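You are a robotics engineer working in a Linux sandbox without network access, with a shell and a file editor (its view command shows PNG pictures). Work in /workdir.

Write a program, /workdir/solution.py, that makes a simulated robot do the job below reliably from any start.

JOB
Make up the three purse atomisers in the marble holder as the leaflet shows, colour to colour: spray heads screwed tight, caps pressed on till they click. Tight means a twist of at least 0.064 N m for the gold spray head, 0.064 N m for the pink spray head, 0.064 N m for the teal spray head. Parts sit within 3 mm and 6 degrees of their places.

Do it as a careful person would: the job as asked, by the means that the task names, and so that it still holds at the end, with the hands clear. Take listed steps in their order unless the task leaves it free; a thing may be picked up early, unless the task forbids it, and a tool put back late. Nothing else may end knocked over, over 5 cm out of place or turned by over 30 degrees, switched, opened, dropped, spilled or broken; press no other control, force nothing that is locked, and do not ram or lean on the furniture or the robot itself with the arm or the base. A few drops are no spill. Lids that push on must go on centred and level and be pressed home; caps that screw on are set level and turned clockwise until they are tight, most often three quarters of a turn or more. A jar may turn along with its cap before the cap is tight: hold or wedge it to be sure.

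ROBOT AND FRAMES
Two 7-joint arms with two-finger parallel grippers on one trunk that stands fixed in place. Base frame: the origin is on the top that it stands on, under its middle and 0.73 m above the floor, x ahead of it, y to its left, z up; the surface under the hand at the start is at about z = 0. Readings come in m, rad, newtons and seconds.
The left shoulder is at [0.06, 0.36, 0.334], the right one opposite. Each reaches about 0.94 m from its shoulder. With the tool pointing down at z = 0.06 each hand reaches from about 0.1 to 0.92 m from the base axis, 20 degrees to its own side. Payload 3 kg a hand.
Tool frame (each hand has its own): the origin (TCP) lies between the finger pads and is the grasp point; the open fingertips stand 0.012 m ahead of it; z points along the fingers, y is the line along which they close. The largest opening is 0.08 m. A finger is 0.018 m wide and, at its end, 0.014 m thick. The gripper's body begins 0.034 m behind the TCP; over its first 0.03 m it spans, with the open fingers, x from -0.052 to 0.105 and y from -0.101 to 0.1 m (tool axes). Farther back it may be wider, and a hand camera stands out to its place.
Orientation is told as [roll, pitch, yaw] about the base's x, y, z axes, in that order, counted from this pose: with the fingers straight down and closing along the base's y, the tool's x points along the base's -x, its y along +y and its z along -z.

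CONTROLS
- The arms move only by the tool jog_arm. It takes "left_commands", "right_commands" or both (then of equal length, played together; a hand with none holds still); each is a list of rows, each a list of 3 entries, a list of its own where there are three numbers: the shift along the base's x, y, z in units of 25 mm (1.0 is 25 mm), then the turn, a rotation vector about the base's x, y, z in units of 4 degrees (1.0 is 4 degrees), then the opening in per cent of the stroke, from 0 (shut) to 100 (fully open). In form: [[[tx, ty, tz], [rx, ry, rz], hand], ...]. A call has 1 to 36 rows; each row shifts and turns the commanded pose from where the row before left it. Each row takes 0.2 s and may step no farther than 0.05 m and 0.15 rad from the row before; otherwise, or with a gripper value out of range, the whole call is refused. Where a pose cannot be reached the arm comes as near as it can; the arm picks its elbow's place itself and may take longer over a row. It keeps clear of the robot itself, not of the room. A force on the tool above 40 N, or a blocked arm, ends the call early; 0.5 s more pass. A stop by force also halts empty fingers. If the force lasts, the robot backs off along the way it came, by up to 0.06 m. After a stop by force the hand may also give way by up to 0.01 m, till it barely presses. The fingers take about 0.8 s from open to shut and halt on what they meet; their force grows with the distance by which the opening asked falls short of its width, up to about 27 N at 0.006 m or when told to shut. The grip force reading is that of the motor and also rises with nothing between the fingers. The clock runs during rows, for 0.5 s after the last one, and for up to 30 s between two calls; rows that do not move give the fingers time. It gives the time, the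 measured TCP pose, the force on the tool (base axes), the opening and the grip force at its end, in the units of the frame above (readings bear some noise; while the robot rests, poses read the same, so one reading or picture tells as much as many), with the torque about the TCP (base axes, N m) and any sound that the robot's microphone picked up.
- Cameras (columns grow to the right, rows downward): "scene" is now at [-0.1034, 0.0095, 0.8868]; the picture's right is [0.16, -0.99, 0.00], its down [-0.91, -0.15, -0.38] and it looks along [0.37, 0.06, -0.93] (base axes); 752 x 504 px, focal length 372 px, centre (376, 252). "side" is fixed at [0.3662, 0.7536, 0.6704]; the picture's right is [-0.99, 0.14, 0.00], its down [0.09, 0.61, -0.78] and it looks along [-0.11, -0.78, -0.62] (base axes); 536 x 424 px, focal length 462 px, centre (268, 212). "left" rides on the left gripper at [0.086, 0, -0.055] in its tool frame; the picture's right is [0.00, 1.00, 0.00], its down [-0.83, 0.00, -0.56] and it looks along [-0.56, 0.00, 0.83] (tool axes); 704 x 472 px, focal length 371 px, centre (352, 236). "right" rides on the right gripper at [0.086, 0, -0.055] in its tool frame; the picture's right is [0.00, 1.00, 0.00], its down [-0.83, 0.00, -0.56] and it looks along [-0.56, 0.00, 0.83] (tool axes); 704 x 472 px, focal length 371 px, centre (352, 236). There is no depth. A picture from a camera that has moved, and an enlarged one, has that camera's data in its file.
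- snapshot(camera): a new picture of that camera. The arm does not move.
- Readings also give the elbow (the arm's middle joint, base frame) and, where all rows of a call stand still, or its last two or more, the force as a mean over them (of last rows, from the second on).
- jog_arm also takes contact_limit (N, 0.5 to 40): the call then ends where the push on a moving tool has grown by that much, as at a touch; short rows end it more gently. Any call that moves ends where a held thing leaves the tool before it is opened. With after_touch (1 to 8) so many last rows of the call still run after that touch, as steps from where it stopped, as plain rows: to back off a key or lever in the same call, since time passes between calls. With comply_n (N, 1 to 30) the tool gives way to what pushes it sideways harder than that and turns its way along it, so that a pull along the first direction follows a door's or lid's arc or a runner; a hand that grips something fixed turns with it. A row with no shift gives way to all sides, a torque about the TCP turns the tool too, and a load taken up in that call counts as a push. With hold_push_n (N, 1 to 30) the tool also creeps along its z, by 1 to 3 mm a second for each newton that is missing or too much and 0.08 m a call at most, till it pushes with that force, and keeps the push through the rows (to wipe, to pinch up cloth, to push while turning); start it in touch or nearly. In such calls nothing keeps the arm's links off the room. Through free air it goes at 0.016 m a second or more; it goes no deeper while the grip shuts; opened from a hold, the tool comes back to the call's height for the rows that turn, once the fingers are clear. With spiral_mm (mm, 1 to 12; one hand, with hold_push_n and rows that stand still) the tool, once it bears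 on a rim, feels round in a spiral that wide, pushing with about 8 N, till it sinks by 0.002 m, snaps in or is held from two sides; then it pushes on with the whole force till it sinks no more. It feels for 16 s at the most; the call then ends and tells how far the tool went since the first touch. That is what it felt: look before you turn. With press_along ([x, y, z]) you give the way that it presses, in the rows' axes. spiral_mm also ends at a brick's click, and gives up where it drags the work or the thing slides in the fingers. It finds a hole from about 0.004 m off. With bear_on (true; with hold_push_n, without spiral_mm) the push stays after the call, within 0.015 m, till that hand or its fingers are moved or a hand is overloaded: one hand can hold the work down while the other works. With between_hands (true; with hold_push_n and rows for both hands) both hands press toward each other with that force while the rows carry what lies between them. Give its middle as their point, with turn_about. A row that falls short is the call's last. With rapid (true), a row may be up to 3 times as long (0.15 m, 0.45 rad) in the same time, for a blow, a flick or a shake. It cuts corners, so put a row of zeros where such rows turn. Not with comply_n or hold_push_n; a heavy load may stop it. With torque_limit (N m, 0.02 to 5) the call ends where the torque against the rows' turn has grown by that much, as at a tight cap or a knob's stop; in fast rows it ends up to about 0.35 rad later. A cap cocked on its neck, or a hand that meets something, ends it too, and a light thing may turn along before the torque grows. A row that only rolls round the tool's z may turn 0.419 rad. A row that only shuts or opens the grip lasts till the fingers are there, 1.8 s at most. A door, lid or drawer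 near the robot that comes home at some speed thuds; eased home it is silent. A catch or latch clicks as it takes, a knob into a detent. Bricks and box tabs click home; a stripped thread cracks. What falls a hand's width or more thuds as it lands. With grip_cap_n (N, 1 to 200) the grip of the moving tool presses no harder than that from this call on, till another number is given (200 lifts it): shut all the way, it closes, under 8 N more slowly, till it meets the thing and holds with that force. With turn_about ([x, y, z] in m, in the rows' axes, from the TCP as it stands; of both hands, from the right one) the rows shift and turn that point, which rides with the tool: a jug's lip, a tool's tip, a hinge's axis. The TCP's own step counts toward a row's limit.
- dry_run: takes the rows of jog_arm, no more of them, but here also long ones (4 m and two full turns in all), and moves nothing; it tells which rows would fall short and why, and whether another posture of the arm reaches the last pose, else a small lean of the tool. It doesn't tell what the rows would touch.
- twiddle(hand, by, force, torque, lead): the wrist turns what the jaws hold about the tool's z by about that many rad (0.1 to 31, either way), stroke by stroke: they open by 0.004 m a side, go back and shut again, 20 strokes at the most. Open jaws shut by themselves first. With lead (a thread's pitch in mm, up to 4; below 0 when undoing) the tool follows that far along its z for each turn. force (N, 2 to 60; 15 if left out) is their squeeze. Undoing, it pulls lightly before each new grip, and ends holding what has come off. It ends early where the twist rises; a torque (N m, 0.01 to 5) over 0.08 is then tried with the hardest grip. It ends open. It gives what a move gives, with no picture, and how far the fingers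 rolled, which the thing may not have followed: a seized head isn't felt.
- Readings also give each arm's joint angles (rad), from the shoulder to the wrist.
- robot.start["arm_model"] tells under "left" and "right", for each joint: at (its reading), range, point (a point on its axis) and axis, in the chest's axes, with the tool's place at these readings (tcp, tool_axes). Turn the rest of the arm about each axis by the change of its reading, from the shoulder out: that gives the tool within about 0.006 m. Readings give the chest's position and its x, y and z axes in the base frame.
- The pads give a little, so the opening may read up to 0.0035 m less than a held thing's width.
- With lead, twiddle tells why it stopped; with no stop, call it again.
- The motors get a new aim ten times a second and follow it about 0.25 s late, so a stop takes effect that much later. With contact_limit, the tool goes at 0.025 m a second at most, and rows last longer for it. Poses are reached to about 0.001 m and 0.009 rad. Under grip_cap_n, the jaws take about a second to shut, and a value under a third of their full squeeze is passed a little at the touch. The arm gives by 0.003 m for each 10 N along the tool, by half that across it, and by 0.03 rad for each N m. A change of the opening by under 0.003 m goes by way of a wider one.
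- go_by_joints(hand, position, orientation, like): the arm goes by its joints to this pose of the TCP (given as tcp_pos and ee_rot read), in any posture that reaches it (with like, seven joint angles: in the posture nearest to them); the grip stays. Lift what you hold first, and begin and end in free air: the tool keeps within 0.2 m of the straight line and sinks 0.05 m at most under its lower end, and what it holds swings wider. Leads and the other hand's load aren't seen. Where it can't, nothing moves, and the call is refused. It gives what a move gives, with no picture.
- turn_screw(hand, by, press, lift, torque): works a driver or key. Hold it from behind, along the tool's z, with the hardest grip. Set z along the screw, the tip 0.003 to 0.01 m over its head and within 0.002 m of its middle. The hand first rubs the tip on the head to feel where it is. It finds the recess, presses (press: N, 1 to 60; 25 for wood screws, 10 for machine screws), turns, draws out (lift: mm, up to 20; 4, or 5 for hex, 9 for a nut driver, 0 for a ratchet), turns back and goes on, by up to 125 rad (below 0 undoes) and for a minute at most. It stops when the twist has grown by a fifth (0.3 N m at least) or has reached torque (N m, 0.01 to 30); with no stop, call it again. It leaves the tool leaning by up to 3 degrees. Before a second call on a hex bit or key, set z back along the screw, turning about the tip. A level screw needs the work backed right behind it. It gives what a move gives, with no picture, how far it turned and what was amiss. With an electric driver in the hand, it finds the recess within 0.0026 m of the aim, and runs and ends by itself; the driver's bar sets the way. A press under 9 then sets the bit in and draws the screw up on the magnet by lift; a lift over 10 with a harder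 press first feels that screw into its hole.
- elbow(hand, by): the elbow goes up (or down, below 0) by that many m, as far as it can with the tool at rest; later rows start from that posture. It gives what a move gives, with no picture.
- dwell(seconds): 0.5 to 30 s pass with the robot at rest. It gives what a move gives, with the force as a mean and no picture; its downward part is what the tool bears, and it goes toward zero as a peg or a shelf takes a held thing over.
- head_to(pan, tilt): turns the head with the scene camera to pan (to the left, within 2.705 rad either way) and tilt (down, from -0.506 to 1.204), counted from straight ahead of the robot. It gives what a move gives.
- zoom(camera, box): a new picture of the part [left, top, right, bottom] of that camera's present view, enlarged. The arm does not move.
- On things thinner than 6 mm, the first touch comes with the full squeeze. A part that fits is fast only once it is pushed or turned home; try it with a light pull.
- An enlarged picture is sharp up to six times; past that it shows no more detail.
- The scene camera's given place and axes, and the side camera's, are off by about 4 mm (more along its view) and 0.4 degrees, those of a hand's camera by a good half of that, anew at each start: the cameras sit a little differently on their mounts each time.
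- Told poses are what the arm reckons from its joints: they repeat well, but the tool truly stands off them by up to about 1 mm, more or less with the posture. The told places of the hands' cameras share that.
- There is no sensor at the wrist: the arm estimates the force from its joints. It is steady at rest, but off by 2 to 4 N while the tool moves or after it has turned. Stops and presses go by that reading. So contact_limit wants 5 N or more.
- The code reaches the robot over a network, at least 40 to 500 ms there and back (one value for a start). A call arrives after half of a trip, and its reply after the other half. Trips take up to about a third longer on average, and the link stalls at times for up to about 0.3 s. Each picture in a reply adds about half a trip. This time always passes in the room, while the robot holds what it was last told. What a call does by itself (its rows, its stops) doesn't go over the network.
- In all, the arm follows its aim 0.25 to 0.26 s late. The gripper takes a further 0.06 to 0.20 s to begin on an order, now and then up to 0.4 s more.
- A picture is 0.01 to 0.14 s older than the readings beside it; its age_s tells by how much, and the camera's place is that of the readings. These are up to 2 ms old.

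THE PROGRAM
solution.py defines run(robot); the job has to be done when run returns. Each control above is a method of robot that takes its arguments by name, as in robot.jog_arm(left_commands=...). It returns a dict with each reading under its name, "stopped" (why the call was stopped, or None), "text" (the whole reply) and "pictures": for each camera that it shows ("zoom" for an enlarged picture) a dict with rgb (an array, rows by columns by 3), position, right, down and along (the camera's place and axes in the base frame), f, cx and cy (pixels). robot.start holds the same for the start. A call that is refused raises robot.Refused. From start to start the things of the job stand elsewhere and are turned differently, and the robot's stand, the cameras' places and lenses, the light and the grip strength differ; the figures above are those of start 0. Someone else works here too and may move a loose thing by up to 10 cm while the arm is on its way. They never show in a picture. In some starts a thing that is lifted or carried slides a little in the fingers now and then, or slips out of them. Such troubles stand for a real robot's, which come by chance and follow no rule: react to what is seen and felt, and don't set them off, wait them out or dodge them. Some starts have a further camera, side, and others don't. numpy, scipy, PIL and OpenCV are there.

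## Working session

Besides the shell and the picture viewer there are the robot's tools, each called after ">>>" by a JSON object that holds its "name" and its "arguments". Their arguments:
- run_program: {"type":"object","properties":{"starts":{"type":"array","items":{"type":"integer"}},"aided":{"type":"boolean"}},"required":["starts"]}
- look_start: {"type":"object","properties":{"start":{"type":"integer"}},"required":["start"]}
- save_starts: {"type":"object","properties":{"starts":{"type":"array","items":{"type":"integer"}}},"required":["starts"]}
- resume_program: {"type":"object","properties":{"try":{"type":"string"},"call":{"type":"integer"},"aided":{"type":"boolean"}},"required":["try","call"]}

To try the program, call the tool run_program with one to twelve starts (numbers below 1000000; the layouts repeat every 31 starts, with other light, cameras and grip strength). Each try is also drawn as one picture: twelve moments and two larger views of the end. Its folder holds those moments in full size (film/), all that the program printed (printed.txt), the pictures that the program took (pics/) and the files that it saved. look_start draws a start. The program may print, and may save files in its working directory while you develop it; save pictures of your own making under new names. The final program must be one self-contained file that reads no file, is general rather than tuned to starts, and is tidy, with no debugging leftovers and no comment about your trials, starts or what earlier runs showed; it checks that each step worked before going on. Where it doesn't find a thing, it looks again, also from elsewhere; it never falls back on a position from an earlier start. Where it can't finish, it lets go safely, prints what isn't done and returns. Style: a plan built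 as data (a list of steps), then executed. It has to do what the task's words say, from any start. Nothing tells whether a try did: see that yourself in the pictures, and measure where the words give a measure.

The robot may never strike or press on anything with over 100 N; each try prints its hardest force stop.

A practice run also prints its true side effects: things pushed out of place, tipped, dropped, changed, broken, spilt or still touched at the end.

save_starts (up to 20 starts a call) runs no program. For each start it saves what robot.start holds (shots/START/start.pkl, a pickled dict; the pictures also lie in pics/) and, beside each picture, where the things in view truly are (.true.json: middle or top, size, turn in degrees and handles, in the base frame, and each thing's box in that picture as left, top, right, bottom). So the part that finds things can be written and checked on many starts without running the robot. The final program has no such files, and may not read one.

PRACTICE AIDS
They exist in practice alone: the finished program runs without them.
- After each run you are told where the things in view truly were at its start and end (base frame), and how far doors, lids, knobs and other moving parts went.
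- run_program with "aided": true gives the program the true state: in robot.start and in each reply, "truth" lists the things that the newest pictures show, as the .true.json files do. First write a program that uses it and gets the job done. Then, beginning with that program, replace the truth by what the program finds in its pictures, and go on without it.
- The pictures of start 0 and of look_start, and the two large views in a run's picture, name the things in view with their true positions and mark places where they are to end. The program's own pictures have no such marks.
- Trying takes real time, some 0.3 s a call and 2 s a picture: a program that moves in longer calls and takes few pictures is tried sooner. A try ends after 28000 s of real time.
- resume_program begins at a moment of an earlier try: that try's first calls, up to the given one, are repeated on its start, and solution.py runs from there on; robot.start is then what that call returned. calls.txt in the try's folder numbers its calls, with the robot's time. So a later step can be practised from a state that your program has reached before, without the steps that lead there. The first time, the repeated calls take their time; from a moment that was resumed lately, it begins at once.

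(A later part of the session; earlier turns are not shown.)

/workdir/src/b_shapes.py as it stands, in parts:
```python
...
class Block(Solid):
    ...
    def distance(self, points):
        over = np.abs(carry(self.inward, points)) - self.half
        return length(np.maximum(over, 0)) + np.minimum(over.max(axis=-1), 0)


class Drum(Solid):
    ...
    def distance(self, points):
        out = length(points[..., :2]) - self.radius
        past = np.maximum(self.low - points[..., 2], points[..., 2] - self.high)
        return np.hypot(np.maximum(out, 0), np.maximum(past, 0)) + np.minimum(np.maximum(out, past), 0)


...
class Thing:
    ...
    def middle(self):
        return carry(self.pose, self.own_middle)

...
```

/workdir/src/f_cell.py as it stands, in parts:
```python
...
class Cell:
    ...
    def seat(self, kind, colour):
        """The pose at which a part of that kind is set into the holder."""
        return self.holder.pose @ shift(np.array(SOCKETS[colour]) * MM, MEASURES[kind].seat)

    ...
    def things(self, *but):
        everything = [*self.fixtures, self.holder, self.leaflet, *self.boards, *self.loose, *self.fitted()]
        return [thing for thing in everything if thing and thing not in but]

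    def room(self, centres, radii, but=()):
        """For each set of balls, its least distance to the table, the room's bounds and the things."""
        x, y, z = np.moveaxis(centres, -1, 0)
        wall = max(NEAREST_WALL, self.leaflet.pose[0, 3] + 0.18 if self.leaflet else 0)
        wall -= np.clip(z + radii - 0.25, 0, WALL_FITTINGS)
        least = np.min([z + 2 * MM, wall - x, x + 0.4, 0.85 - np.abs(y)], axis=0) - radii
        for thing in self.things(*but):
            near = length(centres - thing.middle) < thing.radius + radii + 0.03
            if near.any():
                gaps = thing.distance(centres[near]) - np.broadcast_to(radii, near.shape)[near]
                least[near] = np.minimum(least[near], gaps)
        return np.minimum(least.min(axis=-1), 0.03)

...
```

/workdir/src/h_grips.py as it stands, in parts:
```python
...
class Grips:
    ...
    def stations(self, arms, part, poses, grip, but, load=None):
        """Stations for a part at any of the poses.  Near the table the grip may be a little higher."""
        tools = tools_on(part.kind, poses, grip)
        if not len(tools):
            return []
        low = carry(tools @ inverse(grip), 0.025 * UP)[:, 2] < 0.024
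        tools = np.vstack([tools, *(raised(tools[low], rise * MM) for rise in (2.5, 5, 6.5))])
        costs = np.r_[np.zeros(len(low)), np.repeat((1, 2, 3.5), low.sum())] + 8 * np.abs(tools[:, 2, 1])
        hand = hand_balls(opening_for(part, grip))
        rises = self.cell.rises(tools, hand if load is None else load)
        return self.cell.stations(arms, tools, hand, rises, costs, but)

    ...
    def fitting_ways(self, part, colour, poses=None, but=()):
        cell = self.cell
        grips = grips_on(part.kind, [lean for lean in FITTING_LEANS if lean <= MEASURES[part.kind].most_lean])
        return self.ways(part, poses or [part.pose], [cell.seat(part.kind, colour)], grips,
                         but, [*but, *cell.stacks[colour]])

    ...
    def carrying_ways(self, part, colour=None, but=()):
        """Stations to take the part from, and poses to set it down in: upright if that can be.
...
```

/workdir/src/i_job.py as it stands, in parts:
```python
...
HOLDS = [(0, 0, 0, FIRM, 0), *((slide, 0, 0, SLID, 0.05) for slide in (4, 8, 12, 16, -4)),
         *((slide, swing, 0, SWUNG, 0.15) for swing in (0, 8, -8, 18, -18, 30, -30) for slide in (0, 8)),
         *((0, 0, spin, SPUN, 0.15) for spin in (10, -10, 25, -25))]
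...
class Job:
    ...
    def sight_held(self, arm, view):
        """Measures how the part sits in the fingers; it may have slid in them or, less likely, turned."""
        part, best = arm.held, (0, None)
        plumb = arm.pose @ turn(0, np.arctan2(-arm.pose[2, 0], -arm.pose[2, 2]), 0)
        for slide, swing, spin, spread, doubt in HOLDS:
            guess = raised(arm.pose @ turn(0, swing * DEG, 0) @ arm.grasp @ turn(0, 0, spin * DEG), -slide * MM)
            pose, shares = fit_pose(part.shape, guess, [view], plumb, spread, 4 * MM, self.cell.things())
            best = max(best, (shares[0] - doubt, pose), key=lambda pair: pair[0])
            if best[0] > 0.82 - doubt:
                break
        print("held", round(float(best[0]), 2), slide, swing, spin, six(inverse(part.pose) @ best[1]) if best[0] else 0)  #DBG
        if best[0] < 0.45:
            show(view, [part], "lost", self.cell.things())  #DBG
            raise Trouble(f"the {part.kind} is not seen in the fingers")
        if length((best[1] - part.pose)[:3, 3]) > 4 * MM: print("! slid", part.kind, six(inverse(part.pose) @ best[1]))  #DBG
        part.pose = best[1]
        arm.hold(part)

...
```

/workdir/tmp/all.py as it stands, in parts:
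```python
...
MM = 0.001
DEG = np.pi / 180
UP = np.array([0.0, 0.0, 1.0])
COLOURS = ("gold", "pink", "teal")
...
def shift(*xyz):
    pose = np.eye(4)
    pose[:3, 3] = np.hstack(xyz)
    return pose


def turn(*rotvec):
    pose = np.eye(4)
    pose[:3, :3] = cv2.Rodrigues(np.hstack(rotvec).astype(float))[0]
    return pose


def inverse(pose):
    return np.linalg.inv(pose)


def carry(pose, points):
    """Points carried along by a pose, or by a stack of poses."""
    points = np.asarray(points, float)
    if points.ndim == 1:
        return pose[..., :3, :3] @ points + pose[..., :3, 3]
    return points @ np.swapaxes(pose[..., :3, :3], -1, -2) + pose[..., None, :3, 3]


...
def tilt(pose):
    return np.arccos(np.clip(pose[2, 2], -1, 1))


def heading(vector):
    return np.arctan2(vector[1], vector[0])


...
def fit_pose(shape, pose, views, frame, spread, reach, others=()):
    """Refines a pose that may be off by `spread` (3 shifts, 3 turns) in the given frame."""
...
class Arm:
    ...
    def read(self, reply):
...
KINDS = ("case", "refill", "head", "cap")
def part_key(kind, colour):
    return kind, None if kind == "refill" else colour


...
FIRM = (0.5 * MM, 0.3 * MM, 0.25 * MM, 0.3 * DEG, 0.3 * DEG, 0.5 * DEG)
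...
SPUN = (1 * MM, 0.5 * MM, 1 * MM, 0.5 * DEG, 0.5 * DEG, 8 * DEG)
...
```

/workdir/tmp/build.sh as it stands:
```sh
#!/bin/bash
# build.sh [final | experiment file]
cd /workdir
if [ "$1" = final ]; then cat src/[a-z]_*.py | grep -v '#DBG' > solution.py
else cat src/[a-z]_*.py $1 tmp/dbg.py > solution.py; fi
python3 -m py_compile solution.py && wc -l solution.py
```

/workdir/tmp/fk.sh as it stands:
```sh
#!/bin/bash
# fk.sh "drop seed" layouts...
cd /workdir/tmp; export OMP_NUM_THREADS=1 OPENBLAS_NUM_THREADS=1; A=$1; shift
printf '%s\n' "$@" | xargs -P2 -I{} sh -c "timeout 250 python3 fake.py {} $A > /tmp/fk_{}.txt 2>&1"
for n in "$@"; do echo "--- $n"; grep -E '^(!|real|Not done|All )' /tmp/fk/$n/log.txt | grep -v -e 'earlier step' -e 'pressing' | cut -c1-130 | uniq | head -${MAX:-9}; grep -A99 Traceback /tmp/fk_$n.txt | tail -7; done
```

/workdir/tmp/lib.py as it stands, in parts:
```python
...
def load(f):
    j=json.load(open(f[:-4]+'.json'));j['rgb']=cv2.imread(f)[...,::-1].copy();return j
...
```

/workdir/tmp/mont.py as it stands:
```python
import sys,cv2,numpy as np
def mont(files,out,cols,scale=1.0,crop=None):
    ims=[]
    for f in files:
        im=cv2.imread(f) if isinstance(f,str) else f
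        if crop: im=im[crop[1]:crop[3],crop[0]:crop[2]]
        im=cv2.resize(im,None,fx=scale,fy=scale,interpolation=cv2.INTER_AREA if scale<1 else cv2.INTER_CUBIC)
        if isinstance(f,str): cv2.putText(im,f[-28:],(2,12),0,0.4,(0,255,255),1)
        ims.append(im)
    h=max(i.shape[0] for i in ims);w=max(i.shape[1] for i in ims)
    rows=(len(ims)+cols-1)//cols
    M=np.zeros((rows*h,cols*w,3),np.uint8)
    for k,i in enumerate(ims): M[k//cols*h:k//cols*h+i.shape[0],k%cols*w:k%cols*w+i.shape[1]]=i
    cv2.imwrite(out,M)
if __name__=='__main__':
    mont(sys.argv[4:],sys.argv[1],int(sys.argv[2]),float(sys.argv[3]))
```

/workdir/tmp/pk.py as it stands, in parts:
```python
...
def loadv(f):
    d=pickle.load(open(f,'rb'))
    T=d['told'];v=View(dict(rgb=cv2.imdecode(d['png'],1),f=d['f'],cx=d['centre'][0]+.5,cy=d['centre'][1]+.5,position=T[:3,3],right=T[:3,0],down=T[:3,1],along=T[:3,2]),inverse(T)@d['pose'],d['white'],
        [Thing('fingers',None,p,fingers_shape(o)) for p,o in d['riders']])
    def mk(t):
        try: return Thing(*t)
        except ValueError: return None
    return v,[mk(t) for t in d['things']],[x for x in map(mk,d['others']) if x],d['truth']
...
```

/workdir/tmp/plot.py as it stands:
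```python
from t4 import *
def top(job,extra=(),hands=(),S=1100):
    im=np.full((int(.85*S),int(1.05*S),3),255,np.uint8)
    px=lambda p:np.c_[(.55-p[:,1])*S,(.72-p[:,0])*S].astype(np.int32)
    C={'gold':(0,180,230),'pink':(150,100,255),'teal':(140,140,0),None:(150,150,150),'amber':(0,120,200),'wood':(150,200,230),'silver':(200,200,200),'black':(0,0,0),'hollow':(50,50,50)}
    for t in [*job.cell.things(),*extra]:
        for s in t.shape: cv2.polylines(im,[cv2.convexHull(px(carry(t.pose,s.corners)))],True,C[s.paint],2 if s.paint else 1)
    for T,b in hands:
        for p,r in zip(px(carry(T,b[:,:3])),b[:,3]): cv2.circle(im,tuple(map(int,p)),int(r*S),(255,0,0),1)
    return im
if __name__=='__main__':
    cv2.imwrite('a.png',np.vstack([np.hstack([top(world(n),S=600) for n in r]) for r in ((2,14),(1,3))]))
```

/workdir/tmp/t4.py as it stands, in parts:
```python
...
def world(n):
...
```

```bash
cd /workdir; grep -n "board" src/*.py | cut -c1-170; grep -n "def find_boards" -A22 src/d_find.py; python3 - <<'E'
import json,glob
for f in sorted(glob.glob('shots/[0-3]/pics/*scene*.true.json')):
    d=json.load(open(f)); d=d if isinstance(d,list) else d.get('things',d)
    print([(x['name'],x['size']) for x in d if 'board' in x['name']])
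E
for s in 1457 1604; do grep -B18 -m1 "stuck" runs/035_start$s/log.txt | grep "take\|held\|case at\|holder at\|grip_cap" | cut -c1-140; done; cat tmp/lib.py | head -40; cat tmp/pk.py
```

```text
src/b_shapes.py:92:    if kind == "board":
src/d_find.py:10:REFILL_HOLE = 4 * MM        # height of the floor of the holes in the refills' board
src/d_find.py:102:def find_boards(view, maps):
src/d_find.py:103:    boards, wood = [], maps["wood"].copy()
src/d_find.py:109:            return boards
src/d_find.py:110:        boards.append(Thing("board", None, pose))
src/d_find.py:111:        wood[covered(view, boards[-1:], 3)] = 0
src/f_cell.py:32:        self.boards, self.loose = [], []
src/f_cell.py:61:        everything = [*self.fixtures, self.holder, self.leaflet, *self.boards, *self.loose, *self.fitted()]
src/g_survey.py:117:        cell.loose += find_parts(view, maps, self.missing(), known, [cell.holder, *cell.boards])
src/g_survey.py:127:        cell.boards, cell.loose = find_boards(self.view, maps), []
102:def find_boards(view, maps):
103-    boards, wood = [], maps["wood"].copy()
104-    rim = np.vstack([oblong(0, 0, *sides, 0) for share in (0.3, 0.85) for sides in ((1, share), (share, 1))])
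105-    while True:
106-        inside = np.vstack([np.zeros(3), rim * 100, rim * 162]) + 0.014 * UP
107-        pose, score = match_pattern(view, [(wood, inside), (1 - wood, rim * 182 + 0.01 * UP)])
108-        if score < 0.7:
109-            return boards
110-        boards.append(Thing("board", None, pose))
111-        wood[covered(view, boards[-1:], 3)] = 0
112-
113-
114-def rest_at(part, view, pixel, supports):
115-    """Puts the part's middle on the pixel's ray, as low as the table and the supports allow."""
116-    part.pose = shift(-part.middle) @ part.pose
117-    corners = carry(part.pose, part.corners)
118-    height = -corners[:, 2].min()
119-    if part.kind == "refill" and tilt(part.pose) < 10 * DEG:
120-        height, supports = height + REFILL_HOLE, []
121-    while any(thing.distance(np.maximum(corners + view.point_at(pixel, height), (-1, -1, 8 * MM))).min() < -4 * MM
122-              for thing in supports):
123-        height += 2 * MM
124-    part.pose = shift(view.point_at(pixel, height)) @ part.pose
[('refill board', [0.17, 0.17, 0.016]), ('cap board', [0.17, 0.17, 0.012])]
[('refill board', [0.17, 0.17, 0.016]), ('cap board', [0.17, 0.17, 0.012])]
[('cap board', [0.17, 0.17, 0.012]), ('refill board', [0.17, 0.17, 0.016])]
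[('refill board', [0.17, 0.17, 0.016])]
take right [  0.   0.  50.   0.   0. 180.] 0.83
   gold case at [153.8  74.3  34.8] tilt 0.1 | err [-0.2  0.3 -0.2] true tilt 0 dyaw 0.2
    #47 t78.9 jog_arm r {'grip_cap_n': 200} p[154.2  74.3  50.2] F[0.6, -0.5, 2.2] M[0.1, 0.06, 0.15] o27.7 g33.3 
held 0.91 0 0 0 [-0.16 -0.06 -0.03  0.05  0.05 -0.1 ]
   gold case at [363.6   0.3  83.5] tilt 0.1 | err [-0.4  0.3 -0.5] true tilt 0 dyaw 0.0
   None holder at [329.4  52.4  15. ] tilt 0.1 | err [0.4 0.4 0. ] true tilt 0 dyaw -0.1
held 0.9 0 0 0 [-0.12  0.01  0.01  0.02  0.07 -0.03]
   gold case at [364.2  -0.2  69.2] tilt 0.4 | err [ 0.2 -0.2  0.2] true tilt 0 dyaw -0.5
   None holder at [329.7  52.1  15. ] tilt 0.0 | err [ 0.7  0.1 -0. ] true tilt 0 dyaw -0.1
take left [ -0.   0.  50.   0.   0. 180.] 0.88
   pink case at [ 286.5 -152.2   46.1] tilt 0.3 | err [-0.5 -0.2 -0.9] true tilt 0 dyaw -0.0
    #66 t109.8 jog_arm l {'grip_cap_n': 200} p[ 286.4 -152.2   61.5] F[-2.8, 0.7, 0.0] M[-0.06, -0.12, 0.0] o27.7 g30.5 
held 0.91 0 0 0 [ 0.36  0.16  0.39  0.08 -0.32 -0.01]
   pink case at [321.   -7.7  83.6] tilt 0.3 | err [ 0.  -0.7 -0.4] true tilt 0 dyaw -0.6
   None holder at [313.1  -7.8  15.1] tilt 0.0 | err [0.1 0.2 0.1] true tilt 0 dyaw -0.0
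held 0.94 0 0 0 [ 0.3   0.05  0.17  0.02 -0.03 -0.06]
   pink case at [321.3  -7.6  69.7] tilt 0.2 | err [ 0.3 -0.6 -0.3] true tilt 1 dyaw -0.2
   None holder at [313.2  -8.1  15.1] tilt 0.0 | err [ 0.2 -0.1  0.1] true tilt 0 dyaw -0.1
import sys,pickle,json,glob,time,os; sys.path.insert(0,'/workdir/tmp')
from mont import mont
exec(compile(''.join(open(f).read() for f in sorted(glob.glob('/workdir/src/[a-z]_*.py'))),'/workdir/tmp/all.py','exec'))
open('/workdir/tmp/all.py','w').write(''.join(open(f).read() for f in sorted(glob.glob('/workdir/src/[a-z]_*.py'))))
np.set_printoptions(precision=3,suppress=True,linewidth=170)
def load(f):
    j=json.load(open(f[:-4]+'.json'));j['rgb']=cv2.imread(f)[...,::-1].copy();return j
def mosaic_of(d,first=0):
    T=[load(f) for f in sorted(glob.glob(d+'/pics/*zoom.png'))];T=[t for t in T if t['rgb'].shape[1]==752][first:first+6]
    return dict(T[0],rgb=np.vstack([np.hstack([t['rgb'] for t in T[k:k+3]]) for k in (0,3)]))
def truth(s):
    out={}
    for t in sorted(glob.glob('/workdir/shots/*/pics/*.true.json')):
        if int(t.split('/')[3])%31==s%31:
            for x in json.load(open(t))['things']: out[(x['name'],round(x['centre'][1],2))]=x
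    return list(out.values())
def six(T): return np.r_[T[:3,3]*1000,Rotation.from_matrix(T[:3,:3]).as_rotvec()/DEG]
def draw(v,things,im=None,others=()):
    if im is None: im=np.clip(v.rgb[...,::-1]*1.25,0,255).astype(np.uint8).copy()
    for t in things:
        seen=inverse(v.pose)@t.pose;P,n,pa=outline(v,t.shape,seen,others)
        if t.kind in('leaflet','holder'):
            cv2.polylines(im,[cv2.convexHull(v.flatten(carry(seen,t.solids[0].corners)).astype(np.int32))],True,(0,255,255),1)
        if not len(P): continue
        fl=v.flatten(carry(seen,P));o,s=find_edges(v,fl,n,pa,3)
        for a,b,c,d in zip(fl,n,o,s):
            cv2.circle(im,tuple(np.round(a*16).astype(int)),8,(0,255,0) if d>0.035 and abs(c)<1.5 else (0,0,255),-1,cv2.LINE_AA,4)
    return im
from lib import *
def loadv(f):
    d=pickle.load(open(f,'rb'))
    T=d['told'];v=View(dict(rgb=cv2.imdecode(d['png'],1),f=d['f'],cx=d['centre'][0]+.5,cy=d['centre'][1]+.5,position=T[:3,3],right=T[:3,0],down=T[:3,1],along=T[:3,2]),inverse(T)@d['pose'],d['white'],
        [Thing('fingers',None,p,fingers_shape(o)) for p,o in d['riders']])
    def mk(t):
        try: return Thing(*t)
        except ValueError: return None
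    return v,[mk(t) for t in d['things']],[x for x in map(mk,d['others']) if x],d['truth']
def err(t,tr):
    c=[x for x in tr if t.kind in x['name'].split() and (t.colour or '') in x['name']]
    mid=carry(t.pose,[0,0,.042]) if t.kind=='refill' else t.middle
    if not c: return np.full(3,np.nan),np.nan
    x=min(c,key=lambda x:length(mid-x['centre']));return (mid-x['centre'])*1000,x['tilt']
```

```bash
cd /workdir/tmp; wc -l t1[2-7].py t2[01].py; cat t20.py | head -50; grep -n "def drop" -A22 fake.py; nproc
```

```text
  30 t12.py
  10 t13.py
  19 t14.py
  12 t15.py
  13 t16.py
  13 t17.py
  11 t20.py
   8 t21.py
 116 total
from plot import *
import pickle
v=View(pickle.load(open('/workdir/runs/026_start185/s0.pkl','rb')))
print(v.point_at((215,425),-0.73), v.point_at((347,382),0))
v=View(pickle.load(open('/workdir/runs/026_start185/s1.pkl','rb')))
for x in (.625,):
    for px in ((1071-752,269),):
        r=v.point_at(px,0)-v.pose[:3,3];print(v.pose[:3,3]+r*(x-v.pose[0,3])/r[0])
job=world(30);a=job.cell.arms[0]
C=a.chain.ball_centres(PARKED);R=a.chain.ball_radii
print((C+R[:,None]).max(1),(C-R[:,None]).min(1));print(a.chain.tool_poses(PARKED)[:,:3,3])
2
```

```bash
cd /workdir/tmp; grep -n "def world" -A22 plot.py fake.py lib.py | cut -d- -f3- | cut -c1-200; cat t12.py | cut -c1-220
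```

```text
# feasibility of dropped parts
from plot import *
rng=np.random.default_rng(int(sys.argv[1]));ims=[]
for it in range(int(sys.argv[2])):
    n=rng.integers(31);job=world(n);c=job.cell;stage=rng.integers(12)
    try:
      for i,(k,cc) in enumerate(itertools.product(KINDS,COLOURS)):
        p=[p for p in c.loose if (p.kind,p.colour)==part_key(k,cc)][0]
        if i==stage:break
        c.loose.remove(p);p.pose=c.seat(k,cc);c.stacks[cc].append(p)
    except IndexError: continue
    m=p.middle+rng.random()*(c.seat(k,cc)[:3,3]-p.middle)
    def free():
        P=np.vstack([p.corners*(1,1,s)+(1-s)*p.own_middle for s in (1,.6,.2)])
        return min(t.distance(carry(p.pose,P)).min() for t in c.things(p))>0 and abs(p.middle[1])<.45
    while 1:
        p.pose=turn(0,0,rng.random()*6.3)@turn(0,(101 if k=='head' else 90)*DEG,0);p.pose=shift((m-p.middle)[:2]+rng.normal(0,.06,2),-carry(p.pose,p.corners)[:,2].min())@p.pose
        if free():break
    if k in('cap','refill','case'):
        for _ in range(rng.integers(100)):
            p.pose=p.pose@shift(0,MM,0)
            if not free():p.pose=p.pose@shift(0,-MM,0);break
    t0=time.time();w=job.grips.fitting_ways(p,cc);r='direct %.1f'%w[0].cost if w else None
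    if not w:
        w=job.grips.carrying_ways(p,cc);r='carry %.1f to %.0f'%(w[0][0].cost,tilt(w[1][0])/DEG) if w else 'NONE'
        if not w:
            t1=time.time();w=job.grips.dragging_ways(p);r='push %.1f %.0fs'%(w[0].cost,time.time()-t1) if w else r;h=hand_balls(0)[:24]
            im=top(job,hands=[(w[0].tool,h),(shift(w[0].pull)@w[0].tool,h[:1])] if w else [],S=1100);im=cv2.copyMakeBorder(im,150,150,150,150,0);a,b=int((.55-p.middle[1])*1100),int((.72-p.middle[0])*1100)
            ims.append(im[b:b+300,a:a+300]);mont(ims,f'/tmp/none{sys.argv[1]}.png',4,1)
    print(n,k,r,round(time.time()-t0),flush=True)
```

```bash
cd /workdir; python3 - <<'E'
def rep(f,a,b):
    s=open(f).read(); assert s.count(a)==1,(f,a,s.count(a)); open(f,'w').write(s.replace(a,b))
rep('src/h_grips.py','''Near the table the grip may be a little higher."""''','''Unless it stands, the grip may be a little higher."""''')
rep('src/h_grips.py','''carry(tools @ inverse(grip), 0.025 * UP)[:, 2] < 0.024''','''(tools @ inverse(grip))[:, 2, 2] < 0.7''')
rep('src/f_cell.py','''                gaps = thing.distance(centres[near]) - np.broadcast_to(radii, near.shape)[near]
''','''                leeway = 3 * MM * UP * (thing.kind == "board")      # fingers may graze it, like the table
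                gaps = thing.distance(centres[near] + leeway) - np.broadcast_to(radii, near.shape)[near]
''')
E
cat > tmp/t22.py <<'E'
# feasibility of parts dropped on boards / holder
from plot import *
rng=np.random.default_rng(int(sys.argv[1]))
for it in range(int(sys.argv[2])):
    n=rng.integers(31);job=world(n);c=job.cell;stage=rng.integers(12)
    try:
      for i,(k,cc) in enumerate(itertools.product(KINDS,COLOURS)):
        p=[p for p in c.loose if (p.kind,p.colour)==part_key(k,cc)][0]
        if i==stage:break
        c.loose.remove(p);p.pose=c.seat(k,cc);c.stacks[cc].append(p)
    except IndexError: continue
    S=[*c.boards,*c.boards,c.holder];s=S[rng.integers(len(S))];h=.03 if s.kind=='holder' else .016 if s.middle[1]>0 else .012
    def free():
        P=np.vstack([p.corners*(1,1,s)+(1-s)*p.own_middle for s in (1,.6,.2)])
        return min(t.distance(carry(p.pose,P)).min() for t in c.things(p,s))>0
    while 1:
        p.pose=turn(0,0,rng.random()*6.3)@turn(0,(101 if k=='head' else 90)*DEG,0)
        m=carry(s.pose,rng.uniform(-1,1,3)*(s.solids[0].half-.01))
        p.pose=shift((m-p.middle)[:2],h-carry(p.pose,p.corners)[:,2].min())@p.pose
        if free():break
    t0=time.time();w=job.grips.fitting_ways(p,cc);r='direct %.1f'%w[0].cost if w else None
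    if not w:
        w=job.grips.carrying_ways(p,cc);r='carry %.1f to %.0f'%(w[0][0].cost,tilt(w[1][0])/DEG) if w else 'NONE'
    print(n,k,h,r,round(time.time()-t0),flush=True)
E
cd tmp; export OMP_NUM_THREADS=1 OPENBLAS_NUM_THREADS=1; (timeout 400 python3 t22.py 1 40 > a.txt & timeout 400 python3 t22.py 2 40 > b.txt; wait); cat a.txt b.txt | awk '{print $2,$3,$4}' | sort | uniq -c; grep NONE a.txt b.txt
```

```text
      1 cap 0.012 carry
      8 cap 0.012 direct
      1 cap 0.016 carry
      3 cap 0.016 direct
      3 cap 0.03 carry
      6 case 0.012 carry
      1 case 0.016 NONE
      4 case 0.016 carry
      2 case 0.016 direct
      5 case 0.03 carry
      1 case 0.03 direct
      5 head 0.012 carry
      4 head 0.012 direct
      1 head 0.016 carry
      8 head 0.016 direct
      4 head 0.03 carry
     12 refill 0.012 carry
      1 refill 0.012 direct
      2 refill 0.016 carry
      3 refill 0.016 direct
      2 refill 0.03 carry
      3 refill 0.03 direct
b.txt:25 case 0.016 NONE 6
```

```bash
cd /workdir/tmp; cat > t23.py <<'E'
from pk import *
import re as RE
for L in sorted(glob.glob('/workdir/runs/0[23]*/log.txt')):
    txt=open(L).read().split('\n'); d=os.path.dirname(L)
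    calls=[int(RE.search(r'#(\d+)',l)[1]) for i,l in enumerate(txt) if "grip_cap_n': 200" in l and any('case at' in x for x in txt[i-3:i]) and 20<float(RE.search(r' o(\S+)',l)[1])<25.5]
    F=sorted(glob.glob(d+'/v*_align.pkl'))
    for c in calls:
        for f in [f for f in F if c<int(os.path.basename(f)[1:4])<c+16][:2]:
            v,th,ot,tr=loadv(f);p=th[0]
            if p.kind!='case' or not tr: continue
            x=[x for x in tr if 'case' in x['name'] and p.colour in x['name']][0]
            tool=v.riders[0].pose;plumb=tool@turn(0,np.arctan2(-tool[2,0],-tool[2,2]),0)
            dy=lambda P:round((heading(P[:,0])/DEG-x['yaw']+45)%90-45,1)
            out=[]
            for spin,spread in ((0,FIRM),(0,SPUN),(0,(*FIRM[:5],8*DEG)),(8,SPUN),(-8,SPUN)):
                P,sh=fit_pose(p.shape,p.pose@turn(0,0,spin*DEG),[v],plumb,spread,4*MM,[o for o in ot if o.colour!=p.colour or o.kind!='case'])
                out.append((float(dy(P)),round(float(sh[0]),2)))
            print(f[14:40],dy(p.pose),out)
E
python3 t23.py
```

```text
023_start158/v041_003_alig 0.6 [(0.6, 0.82), (0.3, 0.85), (0.5, 0.82), (0.5, 0.84), (0.2, 0.85)]
023_start158/v043_004_alig 0.2 [(0.3, 0.8), (0.3, 0.79), (0.3, 0.79), (0.4, 0.79), (0.3, 0.8)]
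023_start159/v086_011_alig 0.4 [(0.5, 0.84), (1.1, 0.77), (0.6, 0.84), (1.2, 0.77), (0.9, 0.79)]
023_start159/v090_012_alig 0.5 [(0.5, 0.86), (0.9, 0.86), (0.8, 0.86), (1.0, 0.85), (0.8, 0.86)]
035_start1414/v079_007_ali -0.5 [(-0.5, 0.83), (0.1, 0.83), (-0.5, 0.83), (0.4, 0.83), (-0.3, 0.83)]
035_start1414/v083_008_ali 0.2 [(0.4, 0.9), (0.9, 0.89), (0.9, 0.89), (1.0, 0.9), (0.8, 0.9)]
035_start1445/v077_007_ali 0.2 [(0.2, 1.0), (-0.5, 1.0), (-0.2, 1.0), (-0.2, 1.0), (-0.6, 0.97)]
035_start1445/v081_008_ali 0.2 [(0.2, 1.0), (0.2, 1.0), (0.1, 1.0), (0.4, 1.0), (0.0, 1.0)]
035_start1497/v420_041_ali 5.9 [(5.5, 0.82), (0.7, 0.91), (1.1, 0.92), (0.7, 0.91), (0.6, 0.91)]
035_start1497/v422_042_ali 5.9 [(5.6, 0.84), (1.0, 0.92), (1.3, 0.93), (1.0, 0.92), (0.9, 0.92)]
035_start1541/v052_003_ali -0.3 [(-0.3, 0.76), (-0.4, 0.77), (-0.4, 0.76), (-0.3, 0.77), (-0.5, 0.77)]
035_start1541/v056_004_ali -0.4 [(-0.4, 0.74), (-0.5, 0.74), (-0.5, 0.74), (-0.4, 0.74), (-0.6, 0.75)]
035_start1646/v049_003_ali 0.1 [(0.1, 0.83), (-0.1, 0.8), (-0.1, 0.82), (0.0, 0.82), (-0.2, 0.82)]
035_start1646/v051_004_ali 0.0 [(0.0, 0.84), (0.0, 0.84), (0.0, 0.84), (0.1, 0.84), (-0.0, 0.84)]
035_start1691/v099_011_ali 0.3 [(0.3, 0.84), (-0.4, 0.89), (-0.3, 0.84), (-0.2, 0.89), (-0.5, 0.89)]
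035_start1691/v103_012_ali 0.2 [(0.2, 0.89), (0.0, 0.9), (0.0, 0.88), (0.1, 0.91), (-0.0, 0.91)]
```

```bash
cd /workdir; python3 - <<'E'
def rep(f,a,b):
    s=open(f).read(); assert s.count(a)==1,(f,a,s.count(a)); open(f,'w').write(s.replace(a,b))
rep('src/i_job.py','''        for slide, swing, spin, spread, doubt in HOLDS:
''','''        by_neck = part.kind == "case" and arm.opening < 25.5 * MM
        for slide, swing, spin, spread, doubt in HOLDS:
            spread = (*spread[:5], SPUN[5]) if by_neck else spread
''')
E
tmp/build.sh; timeout 400 tmp/fk.sh "0.1 3" 9 17 2>&1 | tail -22
```

```text
1900 solution.py
--- 9
! DROP case [0.15 0.01 0.01] 90.0
! 48 fit the case of the gold atomiser the part has slipped out of the fingers
! moving gold case 90 to 90 lean -55
! moving gold case 90 to 0 lean 70
! DROP head [ 0.3  -0.06  0.01] 101.0
! 282 fit the head of the pink atomiser the part has slipped out of the fingers
! moving pink cap 0 to 0 lean 0
! moving pink head 101 to 101 lean -69
! moving teal cap 90 to 90 lean -69
--- 17
! DROP case [0.38 0.07 0.01] 90.0
! 41 fit the case of the gold atomiser the part has slipped out of the fingers
! searching [('case', 'gold')]
! look at [0.3 0.  0. ] True
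! moving gold case 180 to 90 lean 125
! 66 fit the case of the gold atomiser the case is not where it was seen
! searching [('case', 'gold')]
! look at [0.39 0.07 0.04] True
! look at [0.3 0.  0. ] True
```

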